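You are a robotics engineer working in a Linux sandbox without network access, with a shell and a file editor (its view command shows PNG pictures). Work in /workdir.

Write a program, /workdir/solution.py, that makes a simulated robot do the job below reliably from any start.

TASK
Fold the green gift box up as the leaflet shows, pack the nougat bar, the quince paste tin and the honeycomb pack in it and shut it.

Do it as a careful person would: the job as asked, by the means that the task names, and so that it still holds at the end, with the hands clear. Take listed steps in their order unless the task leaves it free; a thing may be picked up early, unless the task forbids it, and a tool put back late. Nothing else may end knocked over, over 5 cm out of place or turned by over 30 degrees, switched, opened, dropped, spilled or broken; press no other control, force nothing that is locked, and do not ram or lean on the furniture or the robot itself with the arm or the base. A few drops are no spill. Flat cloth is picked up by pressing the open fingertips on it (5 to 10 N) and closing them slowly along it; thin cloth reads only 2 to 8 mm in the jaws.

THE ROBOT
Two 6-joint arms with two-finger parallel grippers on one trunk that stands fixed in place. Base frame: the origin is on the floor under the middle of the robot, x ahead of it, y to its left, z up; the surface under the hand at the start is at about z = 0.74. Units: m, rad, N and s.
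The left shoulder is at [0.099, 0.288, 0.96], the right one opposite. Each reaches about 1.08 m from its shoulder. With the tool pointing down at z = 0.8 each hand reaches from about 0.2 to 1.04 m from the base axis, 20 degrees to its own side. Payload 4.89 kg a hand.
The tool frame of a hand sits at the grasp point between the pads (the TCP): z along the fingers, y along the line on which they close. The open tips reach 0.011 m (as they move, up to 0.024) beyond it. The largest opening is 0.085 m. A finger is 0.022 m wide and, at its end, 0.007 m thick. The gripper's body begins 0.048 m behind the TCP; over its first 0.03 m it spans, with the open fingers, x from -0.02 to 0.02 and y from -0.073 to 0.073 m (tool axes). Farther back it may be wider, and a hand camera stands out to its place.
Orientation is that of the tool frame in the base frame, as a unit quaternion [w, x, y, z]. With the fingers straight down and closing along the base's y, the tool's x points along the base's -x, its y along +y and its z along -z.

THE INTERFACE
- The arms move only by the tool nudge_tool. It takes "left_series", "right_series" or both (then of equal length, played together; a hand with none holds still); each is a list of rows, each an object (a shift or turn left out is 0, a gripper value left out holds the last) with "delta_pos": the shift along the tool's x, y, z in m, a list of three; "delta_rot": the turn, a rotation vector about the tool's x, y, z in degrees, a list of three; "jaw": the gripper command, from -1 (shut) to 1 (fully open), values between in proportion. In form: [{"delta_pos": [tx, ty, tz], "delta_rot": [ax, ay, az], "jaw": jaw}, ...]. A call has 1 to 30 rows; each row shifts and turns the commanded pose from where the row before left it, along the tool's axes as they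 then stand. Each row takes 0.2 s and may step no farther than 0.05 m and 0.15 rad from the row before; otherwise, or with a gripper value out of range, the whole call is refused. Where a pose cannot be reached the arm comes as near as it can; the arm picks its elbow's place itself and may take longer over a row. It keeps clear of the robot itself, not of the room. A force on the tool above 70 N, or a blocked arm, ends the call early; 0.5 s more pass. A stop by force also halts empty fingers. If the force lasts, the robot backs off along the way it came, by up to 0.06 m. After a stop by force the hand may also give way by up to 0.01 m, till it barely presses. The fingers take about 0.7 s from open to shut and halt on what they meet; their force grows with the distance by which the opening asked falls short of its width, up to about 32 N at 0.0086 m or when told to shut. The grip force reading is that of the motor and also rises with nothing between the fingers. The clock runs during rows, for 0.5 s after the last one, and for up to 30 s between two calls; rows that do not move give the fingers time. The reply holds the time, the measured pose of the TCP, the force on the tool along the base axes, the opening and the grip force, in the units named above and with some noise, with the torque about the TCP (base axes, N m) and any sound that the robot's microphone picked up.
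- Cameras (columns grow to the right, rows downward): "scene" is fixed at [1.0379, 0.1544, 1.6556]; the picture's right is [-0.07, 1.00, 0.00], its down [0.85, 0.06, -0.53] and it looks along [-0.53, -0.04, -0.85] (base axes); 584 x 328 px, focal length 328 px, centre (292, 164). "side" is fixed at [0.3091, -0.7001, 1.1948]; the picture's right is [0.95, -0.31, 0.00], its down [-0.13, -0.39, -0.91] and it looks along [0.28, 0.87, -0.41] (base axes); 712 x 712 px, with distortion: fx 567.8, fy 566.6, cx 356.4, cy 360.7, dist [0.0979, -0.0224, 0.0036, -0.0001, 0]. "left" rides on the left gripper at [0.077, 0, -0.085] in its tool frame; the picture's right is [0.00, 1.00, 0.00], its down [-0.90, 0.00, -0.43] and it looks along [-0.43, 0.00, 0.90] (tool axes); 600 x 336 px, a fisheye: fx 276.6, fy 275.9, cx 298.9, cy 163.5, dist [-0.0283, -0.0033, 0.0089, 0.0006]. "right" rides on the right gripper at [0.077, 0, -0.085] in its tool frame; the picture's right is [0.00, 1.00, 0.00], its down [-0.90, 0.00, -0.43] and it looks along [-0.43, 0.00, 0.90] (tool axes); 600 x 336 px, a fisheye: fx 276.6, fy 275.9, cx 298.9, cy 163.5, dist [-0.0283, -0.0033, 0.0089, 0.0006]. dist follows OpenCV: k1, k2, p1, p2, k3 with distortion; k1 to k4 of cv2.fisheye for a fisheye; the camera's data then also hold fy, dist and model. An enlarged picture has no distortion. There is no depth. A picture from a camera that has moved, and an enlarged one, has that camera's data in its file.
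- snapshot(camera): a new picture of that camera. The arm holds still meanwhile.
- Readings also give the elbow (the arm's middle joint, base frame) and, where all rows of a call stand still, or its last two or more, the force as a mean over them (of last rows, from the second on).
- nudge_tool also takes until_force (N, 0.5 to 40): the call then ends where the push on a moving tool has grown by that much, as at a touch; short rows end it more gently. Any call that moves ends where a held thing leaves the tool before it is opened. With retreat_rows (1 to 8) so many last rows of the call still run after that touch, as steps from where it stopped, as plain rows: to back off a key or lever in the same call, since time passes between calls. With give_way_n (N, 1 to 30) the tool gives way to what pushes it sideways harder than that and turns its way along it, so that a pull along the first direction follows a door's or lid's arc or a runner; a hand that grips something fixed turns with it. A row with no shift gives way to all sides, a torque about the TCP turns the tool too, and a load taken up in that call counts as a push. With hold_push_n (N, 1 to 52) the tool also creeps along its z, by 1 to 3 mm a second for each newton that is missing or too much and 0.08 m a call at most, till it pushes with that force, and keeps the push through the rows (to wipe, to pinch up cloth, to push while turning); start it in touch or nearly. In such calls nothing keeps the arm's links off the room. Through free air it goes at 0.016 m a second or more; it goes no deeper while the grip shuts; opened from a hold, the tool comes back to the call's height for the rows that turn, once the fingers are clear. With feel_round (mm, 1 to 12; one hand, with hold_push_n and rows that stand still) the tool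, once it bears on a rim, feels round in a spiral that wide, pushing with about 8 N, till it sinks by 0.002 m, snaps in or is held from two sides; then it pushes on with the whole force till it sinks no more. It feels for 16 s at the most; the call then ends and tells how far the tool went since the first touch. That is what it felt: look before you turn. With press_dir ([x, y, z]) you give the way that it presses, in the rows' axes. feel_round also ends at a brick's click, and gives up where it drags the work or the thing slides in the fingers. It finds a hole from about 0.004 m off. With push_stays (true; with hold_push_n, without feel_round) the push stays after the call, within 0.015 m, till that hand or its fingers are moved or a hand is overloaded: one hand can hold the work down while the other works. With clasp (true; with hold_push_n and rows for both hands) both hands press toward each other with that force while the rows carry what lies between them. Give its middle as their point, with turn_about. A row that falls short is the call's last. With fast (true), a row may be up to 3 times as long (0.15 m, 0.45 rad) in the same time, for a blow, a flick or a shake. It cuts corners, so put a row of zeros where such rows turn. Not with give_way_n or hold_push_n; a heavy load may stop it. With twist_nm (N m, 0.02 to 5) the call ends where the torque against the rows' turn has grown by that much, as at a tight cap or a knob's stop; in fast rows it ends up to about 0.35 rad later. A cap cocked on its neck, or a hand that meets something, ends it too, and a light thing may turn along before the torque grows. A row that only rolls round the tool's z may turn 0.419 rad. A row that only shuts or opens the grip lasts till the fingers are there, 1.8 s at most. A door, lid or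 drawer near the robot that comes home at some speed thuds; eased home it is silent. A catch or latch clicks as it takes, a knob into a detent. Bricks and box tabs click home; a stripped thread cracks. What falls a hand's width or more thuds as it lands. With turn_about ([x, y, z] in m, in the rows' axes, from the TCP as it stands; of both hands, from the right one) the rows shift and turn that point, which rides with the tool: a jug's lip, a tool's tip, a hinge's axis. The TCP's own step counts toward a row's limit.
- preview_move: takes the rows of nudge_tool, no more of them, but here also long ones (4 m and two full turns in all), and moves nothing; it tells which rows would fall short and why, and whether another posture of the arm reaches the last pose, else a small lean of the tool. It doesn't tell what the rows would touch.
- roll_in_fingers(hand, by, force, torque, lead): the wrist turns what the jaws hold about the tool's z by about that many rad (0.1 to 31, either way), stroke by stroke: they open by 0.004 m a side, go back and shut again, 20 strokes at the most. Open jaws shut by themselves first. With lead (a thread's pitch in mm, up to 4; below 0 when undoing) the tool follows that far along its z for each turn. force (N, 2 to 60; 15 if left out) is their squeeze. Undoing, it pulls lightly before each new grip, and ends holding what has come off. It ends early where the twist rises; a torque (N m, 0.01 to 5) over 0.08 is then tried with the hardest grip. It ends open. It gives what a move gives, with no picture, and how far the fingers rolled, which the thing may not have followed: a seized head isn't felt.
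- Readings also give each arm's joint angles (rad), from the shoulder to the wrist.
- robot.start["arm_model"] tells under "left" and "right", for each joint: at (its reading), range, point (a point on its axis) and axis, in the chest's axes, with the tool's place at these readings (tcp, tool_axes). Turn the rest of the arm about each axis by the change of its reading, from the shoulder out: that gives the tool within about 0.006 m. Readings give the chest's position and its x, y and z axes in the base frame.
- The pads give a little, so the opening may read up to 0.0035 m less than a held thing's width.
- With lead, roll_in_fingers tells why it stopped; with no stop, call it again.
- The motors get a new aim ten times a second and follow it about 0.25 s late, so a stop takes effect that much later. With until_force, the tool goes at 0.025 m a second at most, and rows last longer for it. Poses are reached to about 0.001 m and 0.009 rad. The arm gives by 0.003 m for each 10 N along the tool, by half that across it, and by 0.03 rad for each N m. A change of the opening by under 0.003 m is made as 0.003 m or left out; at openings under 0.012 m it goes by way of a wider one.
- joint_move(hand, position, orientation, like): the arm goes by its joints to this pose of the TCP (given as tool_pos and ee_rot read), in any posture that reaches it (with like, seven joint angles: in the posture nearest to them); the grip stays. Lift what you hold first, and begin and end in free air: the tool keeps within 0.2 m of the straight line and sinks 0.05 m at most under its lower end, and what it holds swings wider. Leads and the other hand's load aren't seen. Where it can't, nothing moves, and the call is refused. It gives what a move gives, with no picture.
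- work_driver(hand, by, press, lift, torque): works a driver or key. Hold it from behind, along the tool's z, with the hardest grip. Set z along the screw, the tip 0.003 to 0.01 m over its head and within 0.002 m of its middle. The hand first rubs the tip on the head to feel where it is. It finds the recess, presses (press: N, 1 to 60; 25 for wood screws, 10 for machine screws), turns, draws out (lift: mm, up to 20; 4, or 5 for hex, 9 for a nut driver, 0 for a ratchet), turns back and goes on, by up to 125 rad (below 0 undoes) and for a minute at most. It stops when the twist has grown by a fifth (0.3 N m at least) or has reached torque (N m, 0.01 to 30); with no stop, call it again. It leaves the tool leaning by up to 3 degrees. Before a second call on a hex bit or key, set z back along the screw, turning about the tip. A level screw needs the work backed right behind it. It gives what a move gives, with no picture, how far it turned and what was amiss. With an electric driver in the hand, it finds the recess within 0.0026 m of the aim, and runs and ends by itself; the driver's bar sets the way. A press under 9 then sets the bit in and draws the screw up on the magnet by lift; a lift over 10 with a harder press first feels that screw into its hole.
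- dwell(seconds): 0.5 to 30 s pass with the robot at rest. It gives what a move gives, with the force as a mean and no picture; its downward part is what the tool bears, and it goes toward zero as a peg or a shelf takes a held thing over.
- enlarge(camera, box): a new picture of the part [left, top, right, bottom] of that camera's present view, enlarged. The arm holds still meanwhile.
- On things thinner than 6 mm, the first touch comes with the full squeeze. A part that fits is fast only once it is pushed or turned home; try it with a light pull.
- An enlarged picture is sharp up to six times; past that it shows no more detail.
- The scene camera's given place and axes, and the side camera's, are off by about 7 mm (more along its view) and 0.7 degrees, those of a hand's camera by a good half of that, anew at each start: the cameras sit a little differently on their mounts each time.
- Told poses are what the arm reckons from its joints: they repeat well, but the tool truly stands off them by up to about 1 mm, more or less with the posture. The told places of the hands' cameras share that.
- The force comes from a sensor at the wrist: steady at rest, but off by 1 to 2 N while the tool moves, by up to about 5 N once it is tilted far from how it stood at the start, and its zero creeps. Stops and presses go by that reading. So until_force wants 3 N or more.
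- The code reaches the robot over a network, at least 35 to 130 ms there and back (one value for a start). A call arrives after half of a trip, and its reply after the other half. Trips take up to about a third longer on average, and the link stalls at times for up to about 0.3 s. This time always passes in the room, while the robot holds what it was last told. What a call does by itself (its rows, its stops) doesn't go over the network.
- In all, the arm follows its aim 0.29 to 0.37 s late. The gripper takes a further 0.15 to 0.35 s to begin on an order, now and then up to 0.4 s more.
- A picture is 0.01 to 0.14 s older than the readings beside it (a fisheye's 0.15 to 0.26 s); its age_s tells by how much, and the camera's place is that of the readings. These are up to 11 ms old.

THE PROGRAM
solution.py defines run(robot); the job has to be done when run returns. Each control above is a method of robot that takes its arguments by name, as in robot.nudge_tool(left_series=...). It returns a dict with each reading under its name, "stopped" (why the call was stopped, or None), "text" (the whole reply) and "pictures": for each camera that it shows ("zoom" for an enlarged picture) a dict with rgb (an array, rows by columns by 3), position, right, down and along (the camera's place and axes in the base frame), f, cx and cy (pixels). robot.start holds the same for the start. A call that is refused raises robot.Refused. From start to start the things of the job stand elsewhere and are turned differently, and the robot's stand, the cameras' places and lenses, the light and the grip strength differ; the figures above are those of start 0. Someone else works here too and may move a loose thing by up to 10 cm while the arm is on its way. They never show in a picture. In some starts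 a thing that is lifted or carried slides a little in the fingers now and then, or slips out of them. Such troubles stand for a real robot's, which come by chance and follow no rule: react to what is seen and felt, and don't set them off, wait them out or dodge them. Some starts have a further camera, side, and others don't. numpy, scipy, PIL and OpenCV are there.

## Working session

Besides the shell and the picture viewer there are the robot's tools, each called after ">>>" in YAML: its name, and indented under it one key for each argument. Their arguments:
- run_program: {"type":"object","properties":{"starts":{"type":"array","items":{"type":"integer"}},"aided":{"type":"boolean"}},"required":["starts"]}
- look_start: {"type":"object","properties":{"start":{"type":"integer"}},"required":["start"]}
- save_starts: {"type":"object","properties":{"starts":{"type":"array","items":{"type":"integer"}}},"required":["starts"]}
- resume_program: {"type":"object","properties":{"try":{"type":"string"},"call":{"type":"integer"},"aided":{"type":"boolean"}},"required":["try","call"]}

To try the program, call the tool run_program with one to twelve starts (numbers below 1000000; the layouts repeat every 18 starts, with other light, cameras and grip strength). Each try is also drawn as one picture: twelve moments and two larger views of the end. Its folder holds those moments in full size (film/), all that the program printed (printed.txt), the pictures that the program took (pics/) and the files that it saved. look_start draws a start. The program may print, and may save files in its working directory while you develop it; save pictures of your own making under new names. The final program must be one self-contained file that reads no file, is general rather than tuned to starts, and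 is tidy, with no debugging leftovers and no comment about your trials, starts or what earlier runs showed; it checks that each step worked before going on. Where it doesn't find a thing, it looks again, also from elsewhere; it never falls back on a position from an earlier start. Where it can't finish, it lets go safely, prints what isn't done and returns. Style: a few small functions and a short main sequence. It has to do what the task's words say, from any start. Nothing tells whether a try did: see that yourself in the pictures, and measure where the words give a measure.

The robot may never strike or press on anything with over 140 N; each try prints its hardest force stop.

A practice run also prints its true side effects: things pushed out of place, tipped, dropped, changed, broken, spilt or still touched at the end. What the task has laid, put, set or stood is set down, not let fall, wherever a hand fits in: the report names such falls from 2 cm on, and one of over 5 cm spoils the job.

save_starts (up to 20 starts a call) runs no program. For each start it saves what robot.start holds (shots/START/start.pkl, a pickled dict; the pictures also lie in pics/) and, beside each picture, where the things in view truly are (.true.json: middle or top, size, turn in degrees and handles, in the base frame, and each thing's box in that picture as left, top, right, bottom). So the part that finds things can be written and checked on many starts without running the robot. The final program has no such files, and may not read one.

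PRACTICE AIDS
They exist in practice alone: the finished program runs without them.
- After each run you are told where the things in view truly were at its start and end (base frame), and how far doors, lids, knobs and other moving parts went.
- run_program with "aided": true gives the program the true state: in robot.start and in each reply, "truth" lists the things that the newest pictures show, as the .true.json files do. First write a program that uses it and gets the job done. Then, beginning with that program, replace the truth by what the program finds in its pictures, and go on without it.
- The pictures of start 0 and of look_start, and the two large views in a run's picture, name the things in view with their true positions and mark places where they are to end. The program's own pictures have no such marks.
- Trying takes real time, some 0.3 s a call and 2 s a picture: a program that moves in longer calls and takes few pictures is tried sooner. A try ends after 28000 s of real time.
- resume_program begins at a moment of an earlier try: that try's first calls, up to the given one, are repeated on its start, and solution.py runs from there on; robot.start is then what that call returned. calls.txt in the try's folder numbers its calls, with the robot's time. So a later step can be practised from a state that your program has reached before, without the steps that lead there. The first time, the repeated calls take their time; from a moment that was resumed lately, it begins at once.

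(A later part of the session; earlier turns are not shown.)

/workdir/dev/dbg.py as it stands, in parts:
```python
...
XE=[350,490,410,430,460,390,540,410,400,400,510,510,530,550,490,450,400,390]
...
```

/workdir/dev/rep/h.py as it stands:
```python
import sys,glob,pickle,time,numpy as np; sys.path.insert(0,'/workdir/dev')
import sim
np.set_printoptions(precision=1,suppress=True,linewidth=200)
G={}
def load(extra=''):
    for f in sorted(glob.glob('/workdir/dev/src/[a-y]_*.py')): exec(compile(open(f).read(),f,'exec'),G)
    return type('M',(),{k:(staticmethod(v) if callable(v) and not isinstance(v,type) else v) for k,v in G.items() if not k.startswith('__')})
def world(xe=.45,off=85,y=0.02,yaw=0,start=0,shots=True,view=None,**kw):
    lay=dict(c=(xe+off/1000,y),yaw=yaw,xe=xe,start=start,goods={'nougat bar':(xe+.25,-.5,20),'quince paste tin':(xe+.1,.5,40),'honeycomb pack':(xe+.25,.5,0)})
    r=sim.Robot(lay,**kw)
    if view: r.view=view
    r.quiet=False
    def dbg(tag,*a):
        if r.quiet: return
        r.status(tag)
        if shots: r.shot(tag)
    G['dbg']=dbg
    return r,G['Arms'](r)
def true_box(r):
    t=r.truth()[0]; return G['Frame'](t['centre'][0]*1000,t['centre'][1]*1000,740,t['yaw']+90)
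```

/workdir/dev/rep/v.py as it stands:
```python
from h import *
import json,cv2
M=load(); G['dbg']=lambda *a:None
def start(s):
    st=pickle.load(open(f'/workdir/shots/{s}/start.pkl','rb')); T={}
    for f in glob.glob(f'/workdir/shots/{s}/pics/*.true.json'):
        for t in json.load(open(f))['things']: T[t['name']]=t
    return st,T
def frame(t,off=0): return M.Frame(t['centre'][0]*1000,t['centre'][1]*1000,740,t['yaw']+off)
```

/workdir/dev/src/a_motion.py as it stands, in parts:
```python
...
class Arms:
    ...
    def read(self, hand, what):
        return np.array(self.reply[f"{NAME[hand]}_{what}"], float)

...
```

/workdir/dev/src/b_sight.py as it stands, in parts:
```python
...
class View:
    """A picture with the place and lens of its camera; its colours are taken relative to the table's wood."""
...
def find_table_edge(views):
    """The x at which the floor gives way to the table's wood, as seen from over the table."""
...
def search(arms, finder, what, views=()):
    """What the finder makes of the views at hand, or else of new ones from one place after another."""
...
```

>>> run_program:
  starts: [0,2,9,13,14,5]
  aided: true

```text
start 0: the program crashed; ended at 75 s after 63 calls; force stops 1, the hardest at 70 N; side effects: none; picture: runs/015_start0/film.png
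truly, at the start (base frame, m): green gift box middle [0.45, 0.082, 0.741], turned -84.0 degrees; nougat bar middle [0.539, -0.22, 0.749], turned 166.0 degrees; green gift box inside top [0.454, 0.083, 0.743], turned -84.0 degrees; quince paste tin middle [0.46, 0.486, 0.749], turned -146.0 degrees; honeycomb pack middle [0.398, 0.383, 0.749], turned -177.0 degrees; green gift box right back ear middle [0.561, -0.042, 0.741], turned to 0.0 degrees (shut 90.0, open 0.0); green gift box right outer wall middle [0.465, -0.058, 0.741], turned to 0.0 degrees (shut 90.0, open 0.0); green gift box right wall top middle [0.468, -0.094, 0.741], turned to 0.0 degrees (shut 90.0, open 0.0); green gift box right lid wing middle [0.66, -0.018, 0.741], turned to 0.0 degrees (shut 90.0, open 0.0); green gift box right inner wall middle [0.472, -0.129, 0.741], turned to 0.0 degrees (shut 90.0, open 0.0); green gift box back wall middle [0.549, 0.092, 0.741], turned to -0.0 degrees (shut 90.0, open 0.0); green gift box lid middle [0.646, 0.102, 0.741], turned to -0.0 degrees (shut 90.0, open 0.0); green gift box right front ear middle [0.367, -0.062, 0.741], turned to -0.0 degrees (shut 90.0, open 0.0); green gift box left lid wing middle [0.635, 0.223, 0.741], turned to 0.0 degrees (shut 90.0, open 0.0); green gift box left back ear middle [0.534, 0.226, 0.741], turned to 0.0 degrees (shut 90.0, open 0.0); green gift box left inner wall middle [0.429, 0.293, 0.741], turned to 0.0 degrees (shut 90.0, open 0.0)
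truly, at the end (base frame, m): green gift box middle [0.449, 0.083, 0.741], turned -84.0 degrees; nougat bar middle [0.546, -0.44, 0.749], turned 180.0 degrees; green gift box inside top [0.453, 0.083, 0.743], turned -84.0 degrees; quince paste tin middle [0.46, 0.486, 0.749], turned -146.0 degrees; honeycomb pack middle [0.604, 0.44, 0.749], turned 180.0 degrees; green gift box left front ear middle [0.338, 0.207, 0.741], turned to -0.0 degrees (shut 90.0, open 0.0); green gift box right back ear middle [0.56, -0.041, 0.741], turned to 0.0 degrees (shut 90.0, open 0.0); green gift box right wall top middle [0.467, -0.093, 0.742], turned to 0.0 degrees (shut 90.0, open 0.0); green gift box right inner wall middle [0.471, -0.128, 0.742], turned to 0.0 degrees (shut 90.0, open 0.0); green gift box left wall top middle [0.43, 0.259, 0.742], turned to -0.0 degrees (shut 90.0, open 0.0); green gift box right outer wall middle [0.464, -0.058, 0.742], turned to 0.0 degrees (shut 90.0, open 0.0); green gift box left outer wall middle [0.434, 0.223, 0.742], turned to 0.0 degrees (shut 90.0, open 0.0); green gift box left inner wall middle [0.427, 0.294, 0.742], turned to -0.0 degrees (shut 90.0, open 0.0); green gift box right lid wing middle [0.658, -0.017, 0.741], turned to 0.0 degrees (shut 90.0, open 0.0); green gift box front wall middle [0.351, 0.072, 0.741], turned to -0.0 degrees (shut 90.0, open 0.0); green gift box back wall middle [0.547, 0.093, 0.741], turned to 0.0 degrees (shut 90.0, open 0.0)
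truly, parts that move: green gift box right back ear turns from 90 (shut) to 0 (open) degrees: 0 at the start, 0 to 0 on the way, 0 at the end; green gift box right outer wall turns from 90 (shut) to 0 (open) degrees: 0 at the start, 0 to 0 on the way, 0 at the end; green gift box right wall top turns from 90 (shut) to 0 (open) degrees: 0 at the start, 0 to 0 on the way, 0 at the end; green gift box right lid wing turns from 90 (shut) to 0 (open) degrees: 0 at the start, 0 to 0 on the way, 0 at the end; green gift box right inner wall turns from 90 (shut) to 0 (open) degrees: 0 at the start, 0 to 0 on the way, 0 at the end; green gift box back wall turns from 90 (shut) to 0 (open) degrees: -0 at the start, -0 to -0 on the way, 0 at the end; green gift box lid turns from 90 (shut) to 0 (open) degrees: -0 at the start, -0 to -0 on the way, -0 at the end; green gift box right front ear turns from 90 (shut) to 0 (open) degrees: -0 at the start, -0 to -0 on the way, -0 at the end
[0s] start |  | [0.45, 0.082, 0.741] 6.0 0 L [0. 0. 0.] R [0. 0. 0.]
   . coarse [444.  80. 740.] 6
   . fit 981/1095 [629.3 351.7]
   . mounts [-3.7  0.1  5.5 -0.4 -0.4  0.4] [ 1.4  0.7  2.3 -0.2 -0.   0.5]
   . survey at [450.8  80.9] 5.6 error [ 0.6 -1.2] -0.4 
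   . edge 350.0
   . goods [ 538.1 -221.2] -15 [462.4 480.8] 34 [394.8 381.2] 0
   . good honeycomb pack error [-1.9  1.8] 0.2
[41s] taken 54.8 7.4 |  | [0.45, 0.082, 0.741] 6.0 0 L [-0.1 -0.4 -0.4] R [0.1 0.5 0. ]
[43s] carried 54.8 True |  | [0.45, 0.082, 0.741] 6.0 0 L [-0.6 -0.4 -0.9] R [ 0.   0.5 -0.1]
[45s] set down |  | [0.45, 0.082, 0.741] 6.0 0 L [-0.2 -0.5  0.2] R [ 0.3  0.5 -0.1]
   . good nougat bar error [-1. -0.] -0.6
[57s] taken 51.3 5.9 |  | [0.45, 0.082, 0.741] 6.0 0 L [-0.1 -0.3  0. ] R [ 0.5 -0.1 -0.4]
[59s] carried 51.3 True |  | [0.45, 0.082, 0.741] 6.0 0 L [-0.2 -0.3 -0.6] R [-0.2  0.9 -1.6]
[61s] set down |  | [0.45, 0.082, 0.741] 6.0 0 L [ 0.1  0.  -0.2] R [ 0.1 -0.4  1.2]
   . fit 150/181 [85.8 64.2]
   . locate at [450.3  81. ] 5.7 error [ 0.2 -1. ] -0.3 
[74s] caged |  | [0.45, 0.082, 0.741] 6.0 0 L [-37.6  20.2  14.5] R [ 0.3  0.6 -0.1]
Traceback (most recent call last):
  File "solution.py", line 1005, in run
    box = place_blank(arms, box, goal)
  File "solution.py", line 775, in place_blank
    arms.go({hand: [in_notch(place, hand, 0, 0.3) for place in route] for hand in NAME})
    ~~~~~~~^^^^^^^^^^^^^^^^^^^^^^^^^^^^^^^^^^^^^^^^^^^^^^^^^^^^^^^^^^^^^^^^^^^^^^^^^^^^^
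  File "solution.py", line 165, in go
    raise Trouble(f"a move was stopped: {stopped}")
<run_path>.Trouble: a move was stopped: stopped in row 3 (left hand): the force on the tool passed its limit at 70 N (the readings are from after the stop); the commanded pose is now the measured one

start 2: the program crashed; ended at 89 s after 60 calls; force stops 1, the hardest at 70 N; side effects: gift box right back ear is still touched; picture: runs/015_start2/film.png
truly, at the start (base frame, m): green gift box middle [0.668, -0.049, 0.741], turned 153.0 degrees; nougat bar middle [0.569, -0.426, 0.749], turned 158.0 degrees; green gift box inside top [0.667, -0.052, 0.743], turned 153.0 degrees; quince paste tin middle [0.474, 0.272, 0.749], turned 16.0 degrees; honeycomb pack middle [0.668, 0.401, 0.749], turned -34.0 degrees; green gift box left lid wing middle [0.687, -0.28, 0.741], turned to 0.0 degrees (shut 90.0, open 0.0); green gift box lid middle [0.58, -0.224, 0.741], turned to 0.0 degrees (shut 90.0, open 0.0); green gift box left back ear middle [0.745, -0.197, 0.741], turned to 0.0 degrees (shut 90.0, open 0.0); green gift box tuck flap middle [0.537, -0.308, 0.741], turned to -0.0 degrees (shut 90.0, open 0.0); green gift box back wall middle [0.624, -0.137, 0.741], turned to -0.0 degrees (shut 90.0, open 0.0); green gift box left outer wall middle [0.794, -0.112, 0.741], turned to 0.0 degrees (shut 90.0, open 0.0); green gift box left wall top middle [0.826, -0.128, 0.741], turned to 0.0 degrees (shut 90.0, open 0.0); green gift box left inner wall middle [0.858, -0.144, 0.741], turned to 0.0 degrees (shut 90.0, open 0.0); green gift box right lid wing middle [0.471, -0.171, 0.741], turned to 0.0 degrees (shut 90.0, open 0.0); green gift box right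 front ear middle [0.592, 0.099, 0.741], turned to -0.0 degrees (shut 90.0, open 0.0); green gift box right back ear middle [0.504, -0.075, 0.741], turned to 0.0 degrees (shut 90.0, open 0.0)
truly, at the end (base frame, m): green gift box middle [0.477, -0.009, 0.742], turned -127.0 degrees; nougat bar middle [0.56, -0.44, 0.749], turned 180.0 degrees; green gift box inside top [0.48, -0.011, 0.743], turned -127.0 degrees; quince paste tin middle [0.489, 0.382, 0.749], turned 17.0 degrees; honeycomb pack middle [0.679, 0.441, 0.749], turned 0.0 degrees; green gift box right back ear middle [0.474, -0.175, 0.741], turned to -0.0 degrees (shut 90.0, open 0.0); green gift box left front ear middle [0.479, 0.158, 0.742], turned to 0.1 degrees (shut 90.0, open 0.0); green gift box left wall top middle [0.582, 0.133, 0.742], turned to 0.0 degrees (shut 90.0, open 0.0); green gift box left inner wall middle [0.603, 0.162, 0.742], turned to 0.0 degrees (shut 90.0, open 0.0); green gift box right lid wing middle [0.563, -0.224, 0.742], turned to 0.0 degrees (shut 90.0, open 0.0); green gift box left outer wall middle [0.561, 0.105, 0.742], turned to -0.0 degrees (shut 90.0, open 0.0); green gift box right outer wall middle [0.392, -0.122, 0.742], turned to 0.0 degrees (shut 90.0, open 0.0); green gift box right wall top middle [0.371, -0.15, 0.742], turned to -0.0 degrees (shut 90.0, open 0.0); green gift box right inner wall middle [0.35, -0.179, 0.742], turned to -0.0 degrees (shut 90.0, open 0.0); green gift box back wall middle [0.556, -0.068, 0.742], turned to -0.0 degrees (shut 90.0, open 0.0); green gift box lid middle [0.634, -0.126, 0.741], turned to 0.0 degrees (shut 90.0, open 0.0)
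truly, parts that move: green gift box left lid wing turns from 90 (shut) to 0 (open) degrees: 0 at the start, 0 to 0 on the way, 0 at the end; green gift box lid turns from 90 (shut) to 0 (open) degrees: 0 at the start, 0 to 0 on the way, 0 at the end; green gift box left back ear turns from 90 (shut) to 0 (open) degrees: 0 at the start, 0 to 0.1 on the way, 0.1 at the end; green gift box tuck flap turns from 90 (shut) to 0 (open) degrees: -0 at the start, -0 to -0 on the way, -0 at the end; green gift box back wall turns from 90 (shut) to 0 (open) degrees: -0 at the start, -0 to -0 on the way, -0 at the end; green gift box left outer wall turns from 90 (shut) to 0 (open) degrees: 0 at the start, 0 to 0 on the way, -0 at the end; green gift box left wall top turns from 90 (shut) to 0 (open) degrees: 0 at the start, 0 to 0 on the way, 0 at the end; green gift box left inner wall turns from 90 (shut) to 0 (open) degrees: 0 at the start, 0 to 0 on the way, 0 at the end
 [797. 402.]
   . mounts [-3.5  0.1 -3.2  0.1  0.5  0.2] [ 3.1  1.8 -2.9 -0.1  0.3 -0.1]
   . survey at [668.6 -48.2] -116.9 error [-1.   0.2] 0.1 
   . edge 404.0
   . goods [ 572.4 -422.5] -23 [478.1 266.6] 16 [670.7 405.5] -34
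   . good nougat bar error [-2.  -2.1] -0.8
[24s] taken 51.3 5.6 |  | [0.668, -0.049, 0.741] 243.0 0 L [0.4 0.4 1.1] R [-0.3 -0.6 -0.3]
[25s] carried 51.3 True |  | [0.668, -0.049, 0.741] 243.0 0 L [0.6 0.2 0.4] R [-0.3  0.6 -1.7]
[28s] set down |  | [0.668, -0.049, 0.741] 243.0 0 L [0.7 0.3 0.8] R [-0.3  0.  -0.6]
   . good honeycomb pack error [1.8 0.1] -0.4
[40s] taken 54.7 5.4 |  | [0.668, -0.049, 0.741] 243.0 0 L [ 0.1 -0.2  0.7] R [-0.2 -0.1  0.3]
[42s] carried 54.7 True |  | [0.668, -0.049, 0.741] 243.0 0 L [ 0.6 -0.5 -0.2] R [-0.2 -0.1  0. ]
[45s] set down |  | [0.668, -0.049, 0.741] 243.0 0 L [ 0.5 -0.4  1.4] R [-0.3 -0.4 -0.3]
   . good quince paste tin error [ 1.9 -0.6] -0.4
[58s] taken 55.2 5.3 |  | [0.668, -0.049, 0.741] 243.0 0 L [ 0.1  0.1 -0.3] R [-0.3 -0.9  0.2]
[60s] carried 50.8 False |  | [0.668, -0.049, 0.741] 243.0 0 L [-0.3  0.3  0.4] R [ 0.1 -0.6  0. ] stopped in row 6 (left hand): the held thing left the tool; the commanded pose is now the measured one
   . fit 233/245 [155.9  77.1]
   . locate at [668.7 -48.5] -116.8 error [-0.8  0.4] 0.2 
[71s] caged |  | [0.668, -0.049, 0.741] 243.0 0 L [ 0.3 -0.3 -0.2] R [ 0.4 -0.6  0.6]
[74s] slid | ROW=-1 | [0.5, 0.0, 0.742] -86.0 0 L [0.8 0.1 0.7] R [-0.6 -0.5  0.1]
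   . fit 128/157 [77.3 50.7]
   . locate at [500.5   1.3] -85.9 error [-1.3  0.5] 0.1 
[86s] caged | ROW=-1 | [0.5, 0.0, 0.742] -86.0 0 L [1.2 0.3 0. ] R [-0.1 -0.4  0.5]
Traceback (most recent call last):
  File "solution.py", line 1005, in run
    box = place_blank(arms, box, goal)
  File "solution.py", line 775, in place_blank
    arms.go({hand: [in_notch(place, hand, 0, 0.3) for place in route] for hand in NAME})
    ~~~~~~~^^^^^^^^^^^^^^^^^^^^^^^^^^^^^^^^^^^^^^^^^^^^^^^^^^^^^^^^^^^^^^^^^^^^^^^^^^^^^
  File "solution.py", line 165, in go
    raise Trouble(f"a move was stopped: {stopped}")
<run_path>.Trouble: a move was stopped: stopped in row 13 (right hand): the force on the tool passed its limit at 70 N (the readings are from after the stop); the commanded pose is now the measured one

start 9: the program crashed; ended at 59 s after 43 calls; force stops 1, the hardest at 70 N; side effects: gift box left back ear is still touched; gift box right side is still touched; gift box left side is still touched; picture: runs/015_start9/film.png
truly, at the start (base frame, m): green gift box middle [0.625, -0.091, 0.741], turned -33.0 degrees; nougat bar middle [0.717, -0.463, 0.749], turned -13.0 degrees; green gift box inside top [0.628, -0.087, 0.743], turned -33.0 degrees; quince paste tin middle [0.524, 0.248, 0.749], turned -151.0 degrees; honeycomb pack middle [0.581, 0.414, 0.749], turned -56.0 degrees; green gift box right front ear middle [0.686, -0.246, 0.741], turned to -0.0 degrees (shut 90.0, open 0.0); green gift box left lid wing middle [0.63, 0.141, 0.741], turned to 0.0 degrees (shut 90.0, open 0.0); green gift box front wall middle [0.572, -0.174, 0.741], turned to 0.0 degrees (shut 90.0, open 0.0); green gift box right outer wall middle [0.744,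 -0.167, 0.741], turned to 0.0 degrees (shut 90.0, open 0.0); green gift box right wall top middle [0.774, -0.186, 0.741], turned to 0.0 degrees (shut 90.0, open 0.0); green gift box right inner wall middle [0.804, -0.206, 0.741], turned to 0.0 degrees (shut 90.0, open 0.0); green gift box left back ear middle [0.565, 0.064, 0.741], turned to 0.0 degrees (shut 90.0, open 0.0); green gift box tuck flap middle [0.782, 0.153, 0.741], turned to -0.0 degrees (shut 90.0, open 0.0); green gift box lid middle [0.732, 0.074, 0.741], turned to 0.0 degrees (shut 90.0, open 0.0); green gift box left front ear middle [0.459, -0.1, 0.741], turned to -0.0 degrees (shut 90.0, open 0.0); green gift box right back ear middle [0.792, -0.082, 0.741], turned to 0.0 degrees (shut 90.0, open 0.0)
truly, at the end (base frame, m): green gift box middle [0.496, 0.003, 0.742], turned -41.0 degrees; nougat bar middle [0.717, -0.463, 0.749], turned -13.0 degrees; green gift box inside top [0.499, 0.006, 0.743], turned -41.0 degrees; quince paste tin middle [0.737, 0.44, 0.749], turned -180.0 degrees; honeycomb pack middle [0.588, 0.44, 0.749], turned 0.0 degrees; green gift box left back ear middle [0.459, 0.165, 0.742], turned to 0.0 degrees (shut 90.0, open 0.0); green gift box right front ear middle [0.534, -0.16, 0.742], turned to 0.1 degrees (shut 90.0, open 0.0); green gift box left wall top middle [0.363, 0.119, 0.742], turned to 0.8 degrees (shut 90.0, open 0.0); green gift box right wall top middle [0.63, -0.113, 0.742], turned to 0.0 degrees (shut 90.0, open 0.0); green gift box left outer wall middle [0.39, 0.095, 0.742], turned to -0.0 degrees (shut 90.0, open 0.0); green gift box right inner wall middle [0.656, -0.137, 0.742], turned to 0.0 degrees (shut 90.0, open 0.0); green gift box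 right outer wall middle [0.603, -0.09, 0.742], turned to 0.0 degrees (shut 90.0, open 0.0); green gift box left inner wall middle [0.336, 0.142, 0.742], turned to -0.0 degrees (shut 90.0, open 0.0); green gift box left lid wing middle [0.534, 0.231, 0.742], turned to 0.0 degrees (shut 90.0, open 0.0); green gift box back wall middle [0.561, 0.077, 0.741], turned to 0.1 degrees (shut 90.0, open 0.0); green gift box front wall middle [0.431, -0.072, 0.742], turned to -0.1 degrees (shut 90.0, open 0.0)
truly, parts that move: green gift box right front ear turns from 90 (shut) to 0 (open) degrees: -0 at the start, -0 to 0.1 on the way, 0.1 at the end; green gift box left lid wing turns from 90 (shut) to 0 (open) degrees: 0 at the start, 0 to 0 on the way, 0 at the end; green gift box front wall turns from 90 (shut) to 0 (open) degrees: 0 at the start, -0.1 to 0 on the way, -0.1 at the end; green gift box right outer wall turns from 90 (shut) to 0 (open) degrees: 0 at the start, 0 to 0 on the way, 0 at the end; green gift box right wall top turns from 90 (shut) to 0 (open) degrees: 0 at the start, 0 to 0 on the way, 0 at the end; green gift box right inner wall turns from 90 (shut) to 0 (open) degrees: 0 at the start, 0 to 0 on the way, 0 at the end; green gift box left back ear turns from 90 (shut) to 0 (open) degrees: 0 at the start, 0 to 0 on the way, 0 at the end; green gift box tuck flap turns from 90 (shut) to 0 (open) degrees: -0 at the start, -0 to -0 on the way, -0 at the end
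[0s] start |  | [0.625, -0.091, 0.741] 57.0 0 L [0. 0. 0.] R [0. 0. 0.]
   . coarse [628. -92. 740.] 57
   . fit 1101/1353 [708.4 392.6]
   . mounts [ 4.9 -0.8 -6.9  0.3  0.2 -0.2] [-2.5 -0.9  5.8 -0.1  0.2  0.1]
   . survey at [623.8 -90.4] 57.3 error [-0.1  1.3] 0.3 
   . edge 402.0
   . goods [ 713.2 -458.7] -13 [526.4 248.6] 29 [581.5 422.5] -56
   . good honeycomb pack error [ 0.8 -1.5] -0.3
[24s] taken 54.3 10.8 |  | [0.625, -0.091, 0.741] 57.0 0 L [-0.2  0.5  0.2] R [-0.2 -0.5  0.1]
[26s] carried 54.3 True |  | [0.625, -0.091, 0.741] 57.0 0 L [ 0.   0.2 -1.3] R [-0.4 -0.4  0.2]
[29s] set down |  | [0.625, -0.091, 0.741] 57.0 0 L [-0.4  0.1 -0.6] R [-0.2 -0.5  0.1]
   . good quince paste tin error [-1.3 -1.2] 0.5
[40s] taken 55.1 17.4 |  | [0.625, -0.091, 0.741] 57.0 0 L [-0.7  0.3  1.5] R [-0.1 -0.5 -0.1]
[43s] carried 55.1 True |  | [0.625, -0.091, 0.741] 57.0 0 L [-0.1  0.  -1.5] R [ 0.  -0.4 -0.6]
[45s] set down |  | [0.625, -0.091, 0.741] 57.0 0 L [ 0.2  0.3 -1.3] R [ 0.  -0.3 -0.4]
   . fit 173/251 [104.9  68.1]
   . locate at [624.2 -90.5] 57.3 error [-0.  1.] 0.3 
[57s] caged |  | [0.625, -0.091, 0.742] 57.0 0 L [-1.   2.7  4.1] R [ 0.4 -2.5  2.5]
Traceback (most recent call last):
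  File "solution.py", line 1005, in run
    box = place_blank(arms, box, goal)
  File "solution.py", line 775, in place_blank
    arms.go({hand: [in_notch(place, hand, 0, 0.3) for place in route] for hand in NAME})
    ~~~~~~~^^^^^^^^^^^^^^^^^^^^^^^^^^^^^^^^^^^^^^^^^^^^^^^^^^^^^^^^^^^^^^^^^^^^^^^^^^^^^
  File "solution.py", line 165, in go
    raise Trouble(f"a move was stopped: {stopped}")
<run_path>.Trouble: a move was stopped: stopped in row 10 (left hand): the force on the tool passed its limit at 70 N (the readings are from after the stop); the commanded pose is now the measured one

start 13: the program crashed; ended at 85 s after 66 calls; force stops 1, the hardest at 70 N; side effects: gift box right back ear is still touched; picture: runs/015_start13/film.png
truly, at the start (base frame, m): green gift box middle [0.743, 0.037, 0.741], turned 157.0 degrees; nougat bar middle [0.826, -0.435, 0.749], turned -61.0 degrees; green gift box inside top [0.741, 0.033, 0.743], turned 157.0 degrees; quince paste tin middle [0.644, 0.366, 0.749], turned -72.0 degrees; honeycomb pack middle [0.797, 0.449, 0.749], turned -10.0 degrees; green gift box right lid wing middle [0.554, -0.098, 0.741], turned to 0.0 degrees (shut 90.0, open 0.0); green gift box lid middle [0.666, -0.144, 0.741], turned to 0.0 degrees (shut 90.0, open 0.0); green gift box right back ear middle [0.58, 0.0, 0.741], turned to 0.0 degrees (shut 90.0, open 0.0); green gift box tuck flap middle [0.629, -0.23, 0.741], turned to -0.0 degrees (shut 90.0, open 0.0); green gift box right front ear middle [0.657, 0.18, 0.741], turned to -0.0 degrees (shut 90.0, open 0.0); green gift box right inner wall middle [0.548, 0.12, 0.741], turned to -0.0 degrees (shut 90.0, open 0.0); green gift box back wall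 middle [0.704, -0.054, 0.741], turned to -0.0 degrees (shut 90.0, open 0.0); green gift box right wall top middle [0.58, 0.106, 0.741], turned to -0.0 degrees (shut 90.0, open 0.0); green gift box right outer wall middle [0.613, 0.092, 0.741], turned to -0.0 degrees (shut 90.0, open 0.0); green gift box left lid wing middle [0.777, -0.193, 0.741], turned to 0.0 degrees (shut 90.0, open 0.0); green gift box front wall middle [0.781, 0.128, 0.741], turned to 0.0 degrees (shut 90.0, open 0.0)
truly, at the end (base frame, m): green gift box middle [0.649, -0.001, 0.742], turned -134.0 degrees; nougat bar middle [0.828, -0.44, 0.749], turned 0.0 degrees; green gift box inside top [0.652, -0.004, 0.743], turned -134.0 degrees; quince paste tin middle [0.65, 0.44, 0.749], turned 0.0 degrees; honeycomb pack middle [0.797, 0.449, 0.749], turned -10.0 degrees; green gift box right back ear middle [0.625, -0.166, 0.741], turned to -0.0 degrees (shut 90.0, open 0.0); green gift box left front ear middle [0.674, 0.164, 0.742], turned to 0.0 degrees (shut 90.0, open 0.0); green gift box left wall top middle [0.773, 0.125, 0.741], turned to 0.0 degrees (shut 90.0, open 0.0); green gift box right wall top middle [0.525, -0.127, 0.742], turned to -0.0 degrees (shut 90.0, open 0.0); green gift box right outer wall middle [0.551, -0.102, 0.742], turned to 0.0 degrees (shut 90.0, open 0.0); green gift box left inner wall middle [0.798, 0.151, 0.742], turned to 0.0 degrees (shut 90.0, open 0.0); green gift box left outer wall middle [0.748, 0.1, 0.741], turned to -0.0 degrees (shut 90.0, open 0.0); green gift box right inner wall middle [0.501, -0.153, 0.742], turned to -0.0 degrees (shut 90.0, open 0.0); green gift box right lid wing middle [0.706, -0.226, 0.742], turned to 0.0 degrees (shut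 90.0, open 0.0); green gift box back wall middle [0.72, -0.07, 0.742], turned to 0.0 degrees (shut 90.0, open 0.0); green gift box front wall middle [0.579, 0.068, 0.741], turned to -0.0 degrees (shut 90.0, open 0.0)
truly, parts that move: green gift box right lid wing turns from 90 (shut) to 0 (open) degrees: 0 at the start, 0 to 0 on the way, 0 at the end; green gift box lid turns from 90 (shut) to 0 (open) degrees: 0 at the start, 0 to 0 on the way, 0 at the end; green gift box right back ear turns from 90 (shut) to 0 (open) degrees: 0 at the start, 0 to 0 on the way, -0 at the end; green gift box tuck flap turns from 90 (shut) to 0 (open) degrees: -0 at the start, -0 to -0 on the way, -0 at the end; green gift box right front ear turns from 90 (shut) to 0 (open) degrees: -0 at the start, -0.2 to -0 on the way, -0.2 at the end; green gift box right inner wall turns from 90 (shut) to 0 (open) degrees: -0 at the start, -0 to -0 on the way, -0 at the end; green gift box back wall turns from 90 (shut) to 0 (open) degrees: -0 at the start, -0 to -0 on the way, 0 at the end; green gift box right wall top turns from 90 (shut) to 0 (open) degrees: -0 at the start, -0 to -0 on the way, -0 at the end
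[0s] start |  | [0.743, 0.037, 0.741] 247.0 0 L [0. 0. 0.] R [0. 0. 0.]
   . coarse [740.  48. 740.] -111
   . fit 891/963 [598.5 292.5]
   . mounts [-2.3  0.6  8.1 -0.1 -0.3 -0.2] [-1.3  0.6  8.7 -0.2 -0.6  0.7]
   . survey at [743.3  37.4] -113.0 error [-0.5  0.1] -0.0 
   . edge 554.0
   . goods [ 826.  -431.8] -61 [645.4 362.1] -72 [800.1 456.2] -9
   . good nougat bar error [2.2 0.6] 0.1
[35s] taken 51.2 5.0 |  | [0.743, 0.037, 0.741] 247.0 0 L [ 0.1 -0.1  0.1] R [-0.1  0.1  0.3]
[37s] carried 51.2 True |  | [0.743, 0.037, 0.741] 247.0 0 L [-0.3 -0.3  0.4] R [ 0.1  0.2 -1.7]
[40s] set down |  | [0.743, 0.037, 0.741] 247.0 0 L [-0.2  0.1  0.4] R [ 0.2  0.2 -1. ]
   . good quince paste tin error [0.3 0.6] -0.3
[51s] taken 55.2 16.6 |  | [0.743, 0.037, 0.741] 247.0 0 L [ 0.2  0.  -0.3] R [ 0.4  0.1 -0.4]
[54s] carried 55.2 True |  | [0.743, 0.037, 0.741] 247.0 0 L [ 0.   0.3 -1.1] R [ 0.4  0.2 -0.1]
[56s] set down |  | [0.743, 0.037, 0.741] 247.0 0 L [-0.2 -0.1 -1.1] R [0.5 0.3 0. ]
   . fit 168/191 [119.  49.]
   . locate at [743.5  37.2] -112.9 error [-0.4  0.3] 0.1 
[68s] caged |  | [0.743, 0.037, 0.741] 247.0 0 L [0.3 0.5 0.1] R [ 0.9 -1.6  2.8]
[71s] slid | ROW=-1 | [0.65, 0.0, 0.742] -86.0 0 L [0.2 0.6 0. ] R [ 0.5 -2.4  5.4]
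   . fit 131/140 [91.6 39.4]
   . locate at [650.8   0.6] -85.8 error [-0.5  0.8] 0.2 
[82s] caged | ROW=-1 | [0.65, 0.0, 0.742] -86.0 0 L [0.2 0.3 0. ] R [0.3 0.  0.3]
Traceback (most recent call last):
  File "solution.py", line 1005, in run
    box = place_blank(arms, box, goal)
  File "solution.py", line 775, in place_blank
    arms.go({hand: [in_notch(place, hand, 0, 0.3) for place in route] for hand in NAME})
    ~~~~~~~^^^^^^^^^^^^^^^^^^^^^^^^^^^^^^^^^^^^^^^^^^^^^^^^^^^^^^^^^^^^^^^^^^^^^^^^^^^^^
  File "solution.py", line 165, in go
    raise Trouble(f"a move was stopped: {stopped}")
<run_path>.Trouble: a move was stopped: stopped in row 10 (right hand): the force on the tool passed its limit at 70 N (the readings are from after the stop); the commanded pose is now the measured one

start 14: the program crashed; ended at 44 s after 32 calls; force stops 1, the hardest at 70 N; side effects: gift box right back ear is still touched; picture: runs/015_start14/film.png
truly, at the start (base frame, m): green gift box middle [0.674, 0.151, 0.741], turned -61.0 degrees; nougat bar middle [0.855, -0.246, 0.749], turned 42.0 degrees; green gift box inside top [0.678, 0.153, 0.743], turned -61.0 degrees; quince paste tin middle [0.643, 0.565, 0.749], turned 91.0 degrees; honeycomb pack middle [0.8, 0.513, 0.749], turned -162.0 degrees; green gift box left inner wall middle [0.57, 0.336, 0.741], turned to 0.0 degrees (shut 90.0, open 0.0); green gift box left wall top middle [0.587, 0.305, 0.741], turned to 0.0 degrees (shut 90.0, open 0.0); green gift box left outer wall middle [0.605, 0.274, 0.741], turned to 0.0 degrees (shut 90.0, open 0.0); green gift box right front ear middle [0.655, -0.014, 0.741], turned to -0.0 degrees (shut 90.0, open 0.0); green gift box left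 back ear middle [0.693, 0.317, 0.741], turned to 0.0 degrees (shut 90.0, open 0.0); green gift box left front ear middle [0.523, 0.221, 0.741], turned to -0.0 degrees (shut 90.0, open 0.0); green gift box front wall middle [0.588, 0.103, 0.741], turned to 0.0 degrees (shut 90.0, open 0.0); green gift box left lid wing middle [0.787, 0.354, 0.741], turned to 0.0 degrees (shut 90.0, open 0.0); green gift box right outer wall middle [0.744, 0.028, 0.741], turned to 0.0 degrees (shut 90.0, open 0.0); green gift box right wall top middle [0.761, -0.003, 0.741], turned to 0.0 degrees (shut 90.0, open 0.0); green gift box right inner wall middle [0.778, -0.034, 0.741], turned to 0.0 degrees (shut 90.0, open 0.0)
truly, at the end (base frame, m): green gift box middle [0.6, 0.0, 0.742], turned -84.0 degrees; nougat bar middle [0.84, -0.441, 0.749], turned 0.0 degrees; green gift box inside top [0.604, 0.0, 0.743], turned -84.0 degrees; quince paste tin middle [0.643, 0.565, 0.749], turned 91.0 degrees; honeycomb pack middle [0.8, 0.513, 0.749], turned -162.0 degrees; green gift box right back ear middle [0.71, -0.125, 0.741], turned to -0.0 degrees (shut 90.0, open 0.0); green gift box left front ear middle [0.489, 0.124, 0.741], turned to -0.0 degrees (shut 90.0, open 0.0); green gift box left wall top middle [0.582, 0.176, 0.742], turned to 0.0 degrees (shut 90.0, open 0.0); green gift box right wall top middle [0.617, -0.176, 0.742], turned to 0.1 degrees (shut 90.0, open 0.0); green gift box left outer wall middle [0.586, 0.14, 0.742], turned to 0.0 degrees (shut 90.0, open 0.0); green gift box right outer wall middle [0.614, -0.141, 0.742], turned to -0.0 degrees (shut 90.0, open 0.0); green gift box left inner wall middle [0.578, 0.211, 0.742], turned to 0.0 degrees (shut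 90.0, open 0.0); green gift box right inner wall middle [0.621, -0.212, 0.742], turned to 0.0 degrees (shut 90.0, open 0.0); green gift box right lid wing middle [0.809, -0.101, 0.742], turned to 0.0 degrees (shut 90.0, open 0.0); green gift box front wall middle [0.501, -0.01, 0.742], turned to -0.0 degrees (shut 90.0, open 0.0); green gift box back wall middle [0.698, 0.009, 0.742], turned to 0.0 degrees (shut 90.0, open 0.0)
truly, parts that move: green gift box left inner wall turns from 90 (shut) to 0 (open) degrees: 0 at the start, 0 to 0 on the way, 0 at the end; green gift box left wall top turns from 90 (shut) to 0 (open) degrees: 0 at the start, 0 to 0 on the way, 0 at the end; green gift box left outer wall turns from 90 (shut) to 0 (open) degrees: 0 at the start, 0 to 0 on the way, 0 at the end; green gift box right front ear turns from 90 (shut) to 0 (open) degrees: -0 at the start, -0 to -0 on the way, -0 at the end; green gift box left back ear turns from 90 (shut) to 0 (open) degrees: 0 at the start, 0 to 0 on the way, 0 at the end; green gift box left front ear turns from 90 (shut) to 0 (open) degrees: -0 at the start, -0 to -0 on the way, -0 at the end; green gift box front wall turns from 90 (shut) to 0 (open) degrees: 0 at the start, 0 to 0 on the way, -0 at the end; green gift box left lid wing turns from 90 (shut) to 0 (open) degrees: 0 at the start, 0 to 0 on the way, 0 at the end
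[0s] start |  | [0.674, 0.151, 0.741] 29.0 0 L [0. 0. 0.] R [0. 0. 0.]
   . coarse [672. 152. 740.] 30
   . fit 1079/1243 [772.1 306.9]
   . mounts [-7.4 -2.4 -4.3  0.1 -0.1  0.2] [-1.7  1.2  6.  -0.3  0.5  0.2]
   . survey at [674.5 151.1] 29.3 error [ 0.5 -0.2] 0.3 
   . edge 504.0
   . goods [ 837.7 -251.1] 42 [643.8 560.5] -90 [809.  527.8] 19
   . good nougat bar error [1.2 0.3] -0.4
[25s] taken 51.2 5.7 |  | [0.674, 0.151, 0.741] 29.0 0 L [-0.3  0.   0.3] R [ 0.3 -0.4  0. ]
[27s] carried 51.2 True |  | [0.674, 0.151, 0.741] 29.0 0 L [ 0.  -0.1  0.2] R [-0.2  0.  -1.5]
[30s] set down |  | [0.674, 0.151, 0.741] 29.0 0 L [-0.1  0.1  0.4] R [-0.4 -0.2  0. ]
   . fit 200/232 [133.3  66.7]
   . locate at [674.5 150.9] 29.3 error [ 0.4 -0.3] 0.3 
[41s] caged |  | [0.674, 0.151, 0.741] 29.0 0 L [0.5 0.4 2.7] R [ 0.  -0.1  0.6]
Traceback (most recent call last):
  File "solution.py", line 1005, in run
    box = place_blank(arms, box, goal)
  File "solution.py", line 775, in place_blank
    arms.go({hand: [in_notch(place, hand, 0, 0.3) for place in route] for hand in NAME})
    ~~~~~~~^^^^^^^^^^^^^^^^^^^^^^^^^^^^^^^^^^^^^^^^^^^^^^^^^^^^^^^^^^^^^^^^^^^^^^^^^^^^^
  File "solution.py", line 165, in go
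    raise Trouble(f"a move was stopped: {stopped}")
<run_path>.Trouble: a move was stopped: stopped in row 12 (left hand): the force on the tool passed its limit at 70 N (the readings are from after the stop); the commanded pose is now the measured one

start 5: the program crashed; ended at 77 s after 54 calls; force stops 1, the hardest at 70 N; side effects: gift box right back ear is still touched; gift box right side is still touched; picture: runs/015_start5/film.png
truly, at the start (base frame, m): green gift box middle [0.571, -0.029, 0.741], turned -144.0 degrees; nougat bar middle [0.657, -0.437, 0.749], turned 35.0 degrees; green gift box inside top [0.573, -0.033, 0.743], turned -144.0 degrees; quince paste tin middle [0.531, 0.194, 0.749], turned -77.0 degrees; honeycomb pack middle [0.659, 0.296, 0.749], turned 4.0 degrees; green gift box tuck flap middle [0.743, -0.263, 0.741], turned to -0.0 degrees (shut 90.0, open 0.0); green gift box left front ear middle [0.622, 0.129, 0.741], turned to -0.0 degrees (shut 90.0, open 0.0); green gift box lid middle [0.687, -0.188, 0.741], turned to 0.0 degrees (shut 90.0, open 0.0); green gift box right lid wing middle [0.59, -0.261, 0.741], turned to 0.0 degrees (shut 90.0, open 0.0); green gift box front wall middle [0.513, 0.05, 0.741], turned to 0.0 degrees (shut 90.0, open 0.0); green gift box left outer wall middle [0.685, 0.054, 0.741], turned to 0.0 degrees (shut 90.0, open 0.0); green gift box left wall top middle [0.714, 0.075, 0.741], turned to 0.0 degrees (shut 90.0, open 0.0); green gift box left inner wall middle [0.742, 0.096, 0.741], turned to 0.0 degrees (shut 90.0, open 0.0); green gift box left lid wing middle [0.786, -0.117, 0.741], turned to 0.0 degrees (shut 90.0, open 0.0); green gift box back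 wall middle [0.63, -0.109, 0.741], turned to -0.0 degrees (shut 90.0, open 0.0); green gift box right back ear middle [0.52, -0.188, 0.741], turned to 0.0 degrees (shut 90.0, open 0.0)
truly, at the end (base frame, m): green gift box middle [0.497, -0.003, 0.742], turned -132.0 degrees; nougat bar middle [0.649, -0.44, 0.749], turned 0.0 degrees; green gift box inside top [0.5, -0.006, 0.743], turned -132.0 degrees; quince paste tin middle [0.5, 0.44, 0.749], turned 0.0 degrees; honeycomb pack middle [0.649, 0.44, 0.749], turned 0.0 degrees; green gift box right back ear middle [0.48, -0.169, 0.742], turned to -0.0 degrees (shut 90.0, open 0.0); green gift box left front ear middle [0.514, 0.163, 0.742], turned to 0.1 degrees (shut 90.0, open 0.0); green gift box right wall top middle [0.379, -0.135, 0.742], turned to 0.4 degrees (shut 90.0, open 0.0); green gift box left wall top middle [0.615, 0.129, 0.742], turned to 0.0 degrees (shut 90.0, open 0.0); green gift box right outer wall middle [0.403, -0.108, 0.742], turned to -0.0 degrees (shut 90.0, open 0.0); green gift box left inner wall middle [0.638, 0.155, 0.742], turned to 0.0 degrees (shut 90.0, open 0.0); green gift box left outer wall middle [0.591, 0.102, 0.742], turned to 0.0 degrees (shut 90.0, open 0.0); green gift box right inner wall middle [0.355, -0.161, 0.742], turned to 0.0 degrees (shut 90.0, open 0.0); green gift box right lid wing middle [0.563, -0.225, 0.742], turned to 0.0 degrees (shut 90.0, open 0.0); green gift box back wall middle [0.571, -0.069, 0.742], turned to 0.0 degrees (shut 90.0, open 0.0); green gift box front wall middle [0.423, 0.063, 0.742], turned to -0.0 degrees (shut 90.0, open 0.0)
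truly, parts that move: green gift box tuck flap turns from 90 (shut) to 0 (open) degrees: -0 at the start, -0 to -0 on the way, -0 at the end; green gift box left front ear turns from 90 (shut) to 0 (open) degrees: -0 at the start, -0 to 0.1 on the way, 0.1 at the end; green gift box lid turns from 90 (shut) to 0 (open) degrees: 0 at the start, 0 to 0 on the way, 0 at the end; green gift box right lid wing turns from 90 (shut) to 0 (open) degrees: 0 at the start, 0 to 0 on the way, 0 at the end; green gift box front wall turns from 90 (shut) to 0 (open) degrees: 0 at the start, 0 to 0 on the way, -0 at the end; green gift box left outer wall turns from 90 (shut) to 0 (open) degrees: 0 at the start, 0 to 0 on the way, 0 at the end; green gift box left wall top turns from 90 (shut) to 0 (open) degrees: 0 at the start, 0 to 0 on the way, 0 at the end; green gift box left inner wall turns from 90 (shut) to 0 (open) degrees: 0 at the start, 0 to 0 on the way, 0 at the end
[0s] start |  | [0.571, -0.029, 0.741] -54.0 0 L [0. 0. 0.] R [0. 0. 0.]
   . coarse [572. -28. 740.] -54
   . fit 1040/1187 [675. 365.]
   . mounts [-0.2 -1.  -8.4 -0.4  0.4 -0.1] [ 1.2  1.7  3.4  0.2 -0.  -0. ]
   . survey at [570.8 -28.6] -53.6 error [-0.4  0. ] 0.4 
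   . edge 403.0
   . goods [ 656.2 -432.1] 35 [531.2 192.9] -76 [660.2 301.2] 3
   . good nougat bar error [1.3 1.7] 0.3
[25s] taken 51.1 5.4 |  | [0.571, -0.029, 0.741] -54.0 0 L [0.3 0.1 0.3] R [0.1 0.1 0. ]
[27s] carried 51.1 True |  | [0.571, -0.029, 0.741] -54.0 0 L [0.5 0.  0.2] R [ 0.7  0.7 -1.6]
[29s] set down |  | [0.571, -0.029, 0.741] -54.0 0 L [0.7 0.  0.1] R [ 0.   0.2 -1. ]
   . good honeycomb pack error [ 0.7 -0.2] -0.3
[41s] taken 54.7 5.7 |  | [0.571, -0.029, 0.741] -54.0 0 L [ 0.4 -0.7 -0.4] R [-0.3  0.3 -0.5]
[43s] carried 54.7 True |  | [0.571, -0.029, 0.741] -54.0 0 L [ 0.1 -0.8 -1.5] R [ 0.   0.3 -0.3]
[46s] set down |  | [0.571, -0.029, 0.741] -54.0 0 L [ 0.6 -0.5 -0.2] R [ 0.3  0.6 -0.1]
   . good quince paste tin error [-0.5 -0.5] 0.7
[58s] taken 55.3 19.5 |  | [0.571, -0.029, 0.741] -54.0 0 L [ 0.3 -0.8  0. ] R [-0.4  0.5  0.5]
[61s] carried 55.3 True |  | [0.571, -0.029, 0.741] -54.0 0 L [ 0.1  0.1 -2.2] R [-0.1  0.5  0.4]
[63s] set down |  | [0.571, -0.029, 0.741] -54.0 0 L [ 0.4  0.  -0.7] R [-0.3  0.4  0.3]
   . fit 185/201 [124.4  60.6]
   . locate at [570.5 -28.9] -53.6 error [-0.4 -0.3] 0.4 
[75s] caged |  | [0.571, -0.03, 0.742] -54.0 0 L [-0.5  0.4 -0.4] R [-0.3 -0.6 -0.2]
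Traceback (most recent call last):
  File "solution.py", line 1005, in run
    box = place_blank(arms, box, goal)
  File "solution.py", line 775, in place_blank
    arms.go({hand: [in_notch(place, hand, 0, 0.3) for place in route] for hand in NAME})
    ~~~~~~~^^^^^^^^^^^^^^^^^^^^^^^^^^^^^^^^^^^^^^^^^^^^^^^^^^^^^^^^^^^^^^^^^^^^^^^^^^^^^
  File "solution.py", line 165, in go
    raise Trouble(f"a move was stopped: {stopped}")
<run_path>.Trouble: a move was stopped: stopped in row 8 (right hand): the force on the tool passed its limit at 70 N (the readings are from after the stop); the commanded pose is now the measured one
```

```bash
cd /workdir/runs; head -22 015_start0/calls.txt | tr '\n' ';'; ls 015_start14/pics | grep png | tr '\n' ' '; cat 015_start14/pics/006_left.json 2>/dev/null | head -c 600; cd ../dev/rep; cat > r.py <<'E'
from v import *
import re,os
G['note']=lambda *a:None
def views(run):
    d=f'/workdir/runs/{run}'; txt=open(d+'/printed.txt').read(); m=re.search(r'mounts \[(.*?)\] \[(.*?)\]',txt)
    mounts={'left':np.array(m[1].split(),float),'right':np.array(m[2].split(),float)} if m else {}
    V={}
    for f in sorted(glob.glob(d+'/pics/*.png'),key=lambda f:(int(os.path.basename(f).split('_')[0]),f)):
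        k=os.path.basename(f)[:-4]; c=k.split('_')[1]; j=f[:-4]+'.json'
        if not os.path.exists(j): j=f'{d}/pics/000_{c}.json'
        p=json.load(open(j)); p['rgb']=cv2.imread(f)[:,:,::-1]; V[k]=M.View(p,mounts.setdefault(c,np.zeros(6)))
    return V,mounts
E
cat > v3.py <<'E'
from r import *
for s in (0,2,9,13,14,5):
    V,m=views(f'015_start{s}'); o=''
    for k,v in V.items():
        if 'left' in k or 'right' in k: o+=f' {k[1:5]}:{M.find_table_edge([v])}'
    print(s,sim.XE[s],o.replace(':None',':-'))
E
python3 v3.py
```

```text
1 2.8 s nudge_tool;2 3.9 s dwell;3 3.9 s snapshot;4 4.0 s snapshot;5 5.0 s dwell;6 5.1 s snapshot;7 9.2 s nudge_tool;8 10.2 s dwell;9 10.3 s snapshot;10 10.4 s snapshot;11 14.4 s nudge_tool;12 15.5 s dwell;13 15.6 s snapshot;14 15.6 s snapshot;15 19.3 s nudge_tool;16 20.4 s dwell;17 20.4 s snapshot;18 20.5 s snapshot;19 20.6 s snapshot;20 23.6 s nudge_tool;21 24.7 s dwell;22 24.7 s snapshot;000_left.png 000_right.png 000_scene.png 000_side.png 003_left.png 004_right.png 006_scene.png 009_left.png 011_right.png 015_left.png 016_right.png 020_right.png 033_left.png 034_right.png 0 0.35  00_l:- 00_r:- 03_l:354.0 04_r:349.0 11_l:- 12_r:- 16_l:444.0 17_r:350.0 20_l:354.0 21_r:349.0 25_l:- 26_r:- 30_l:- 31_r:- 35_l:354.0 36_r:387.0 40_l:- 54_r:- 68_l:- 69_r:-
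2 0.41  00_l:- 00_r:- 03_l:- 04_r:- 09_l:403.5 10_r:402.0 14_l:405.0 15_r:404.0 19_r:- 32_l:- 46_l:402.0 58_l:404.0 59_r:- 68_l:- 69_r:-
9 0.4  00_l:- 00_r:- 03_l:- 04_r:- 09_l:400.0 10_r:402.0 14_l:403.0 15_r:406.0 19_l:401.0 33_l:403.0 46_l:402.0 47_r:-
13 0.55  00_l:- 00_r:- 03_l:- 04_r:- 09_l:553.0 10_r:- 14_l:554.0 15_r:555.0 19_l:- 20_r:- 24_l:- 25_r:- 29_l:553.0 30_r:554.0 34_r:- 48_l:553.0 62_l:552.0 63_r:- 73_l:- 74_r:-
14 0.49  00_l:- 00_r:- 03_l:- 04_r:- 09_l:504.0 11_r:503.0 15_l:505.0 16_r:505.0 20_r:- 33_l:- 34_r:-
5 0.39  00_l:- 00_r:- 03_l:- 04_r:- 09_l:401.0 10_r:402.0 14_l:403.0 15_r:404.0 19_r:- 33_l:- 46_l:402.0 60_l:- 61_r:402.0
```

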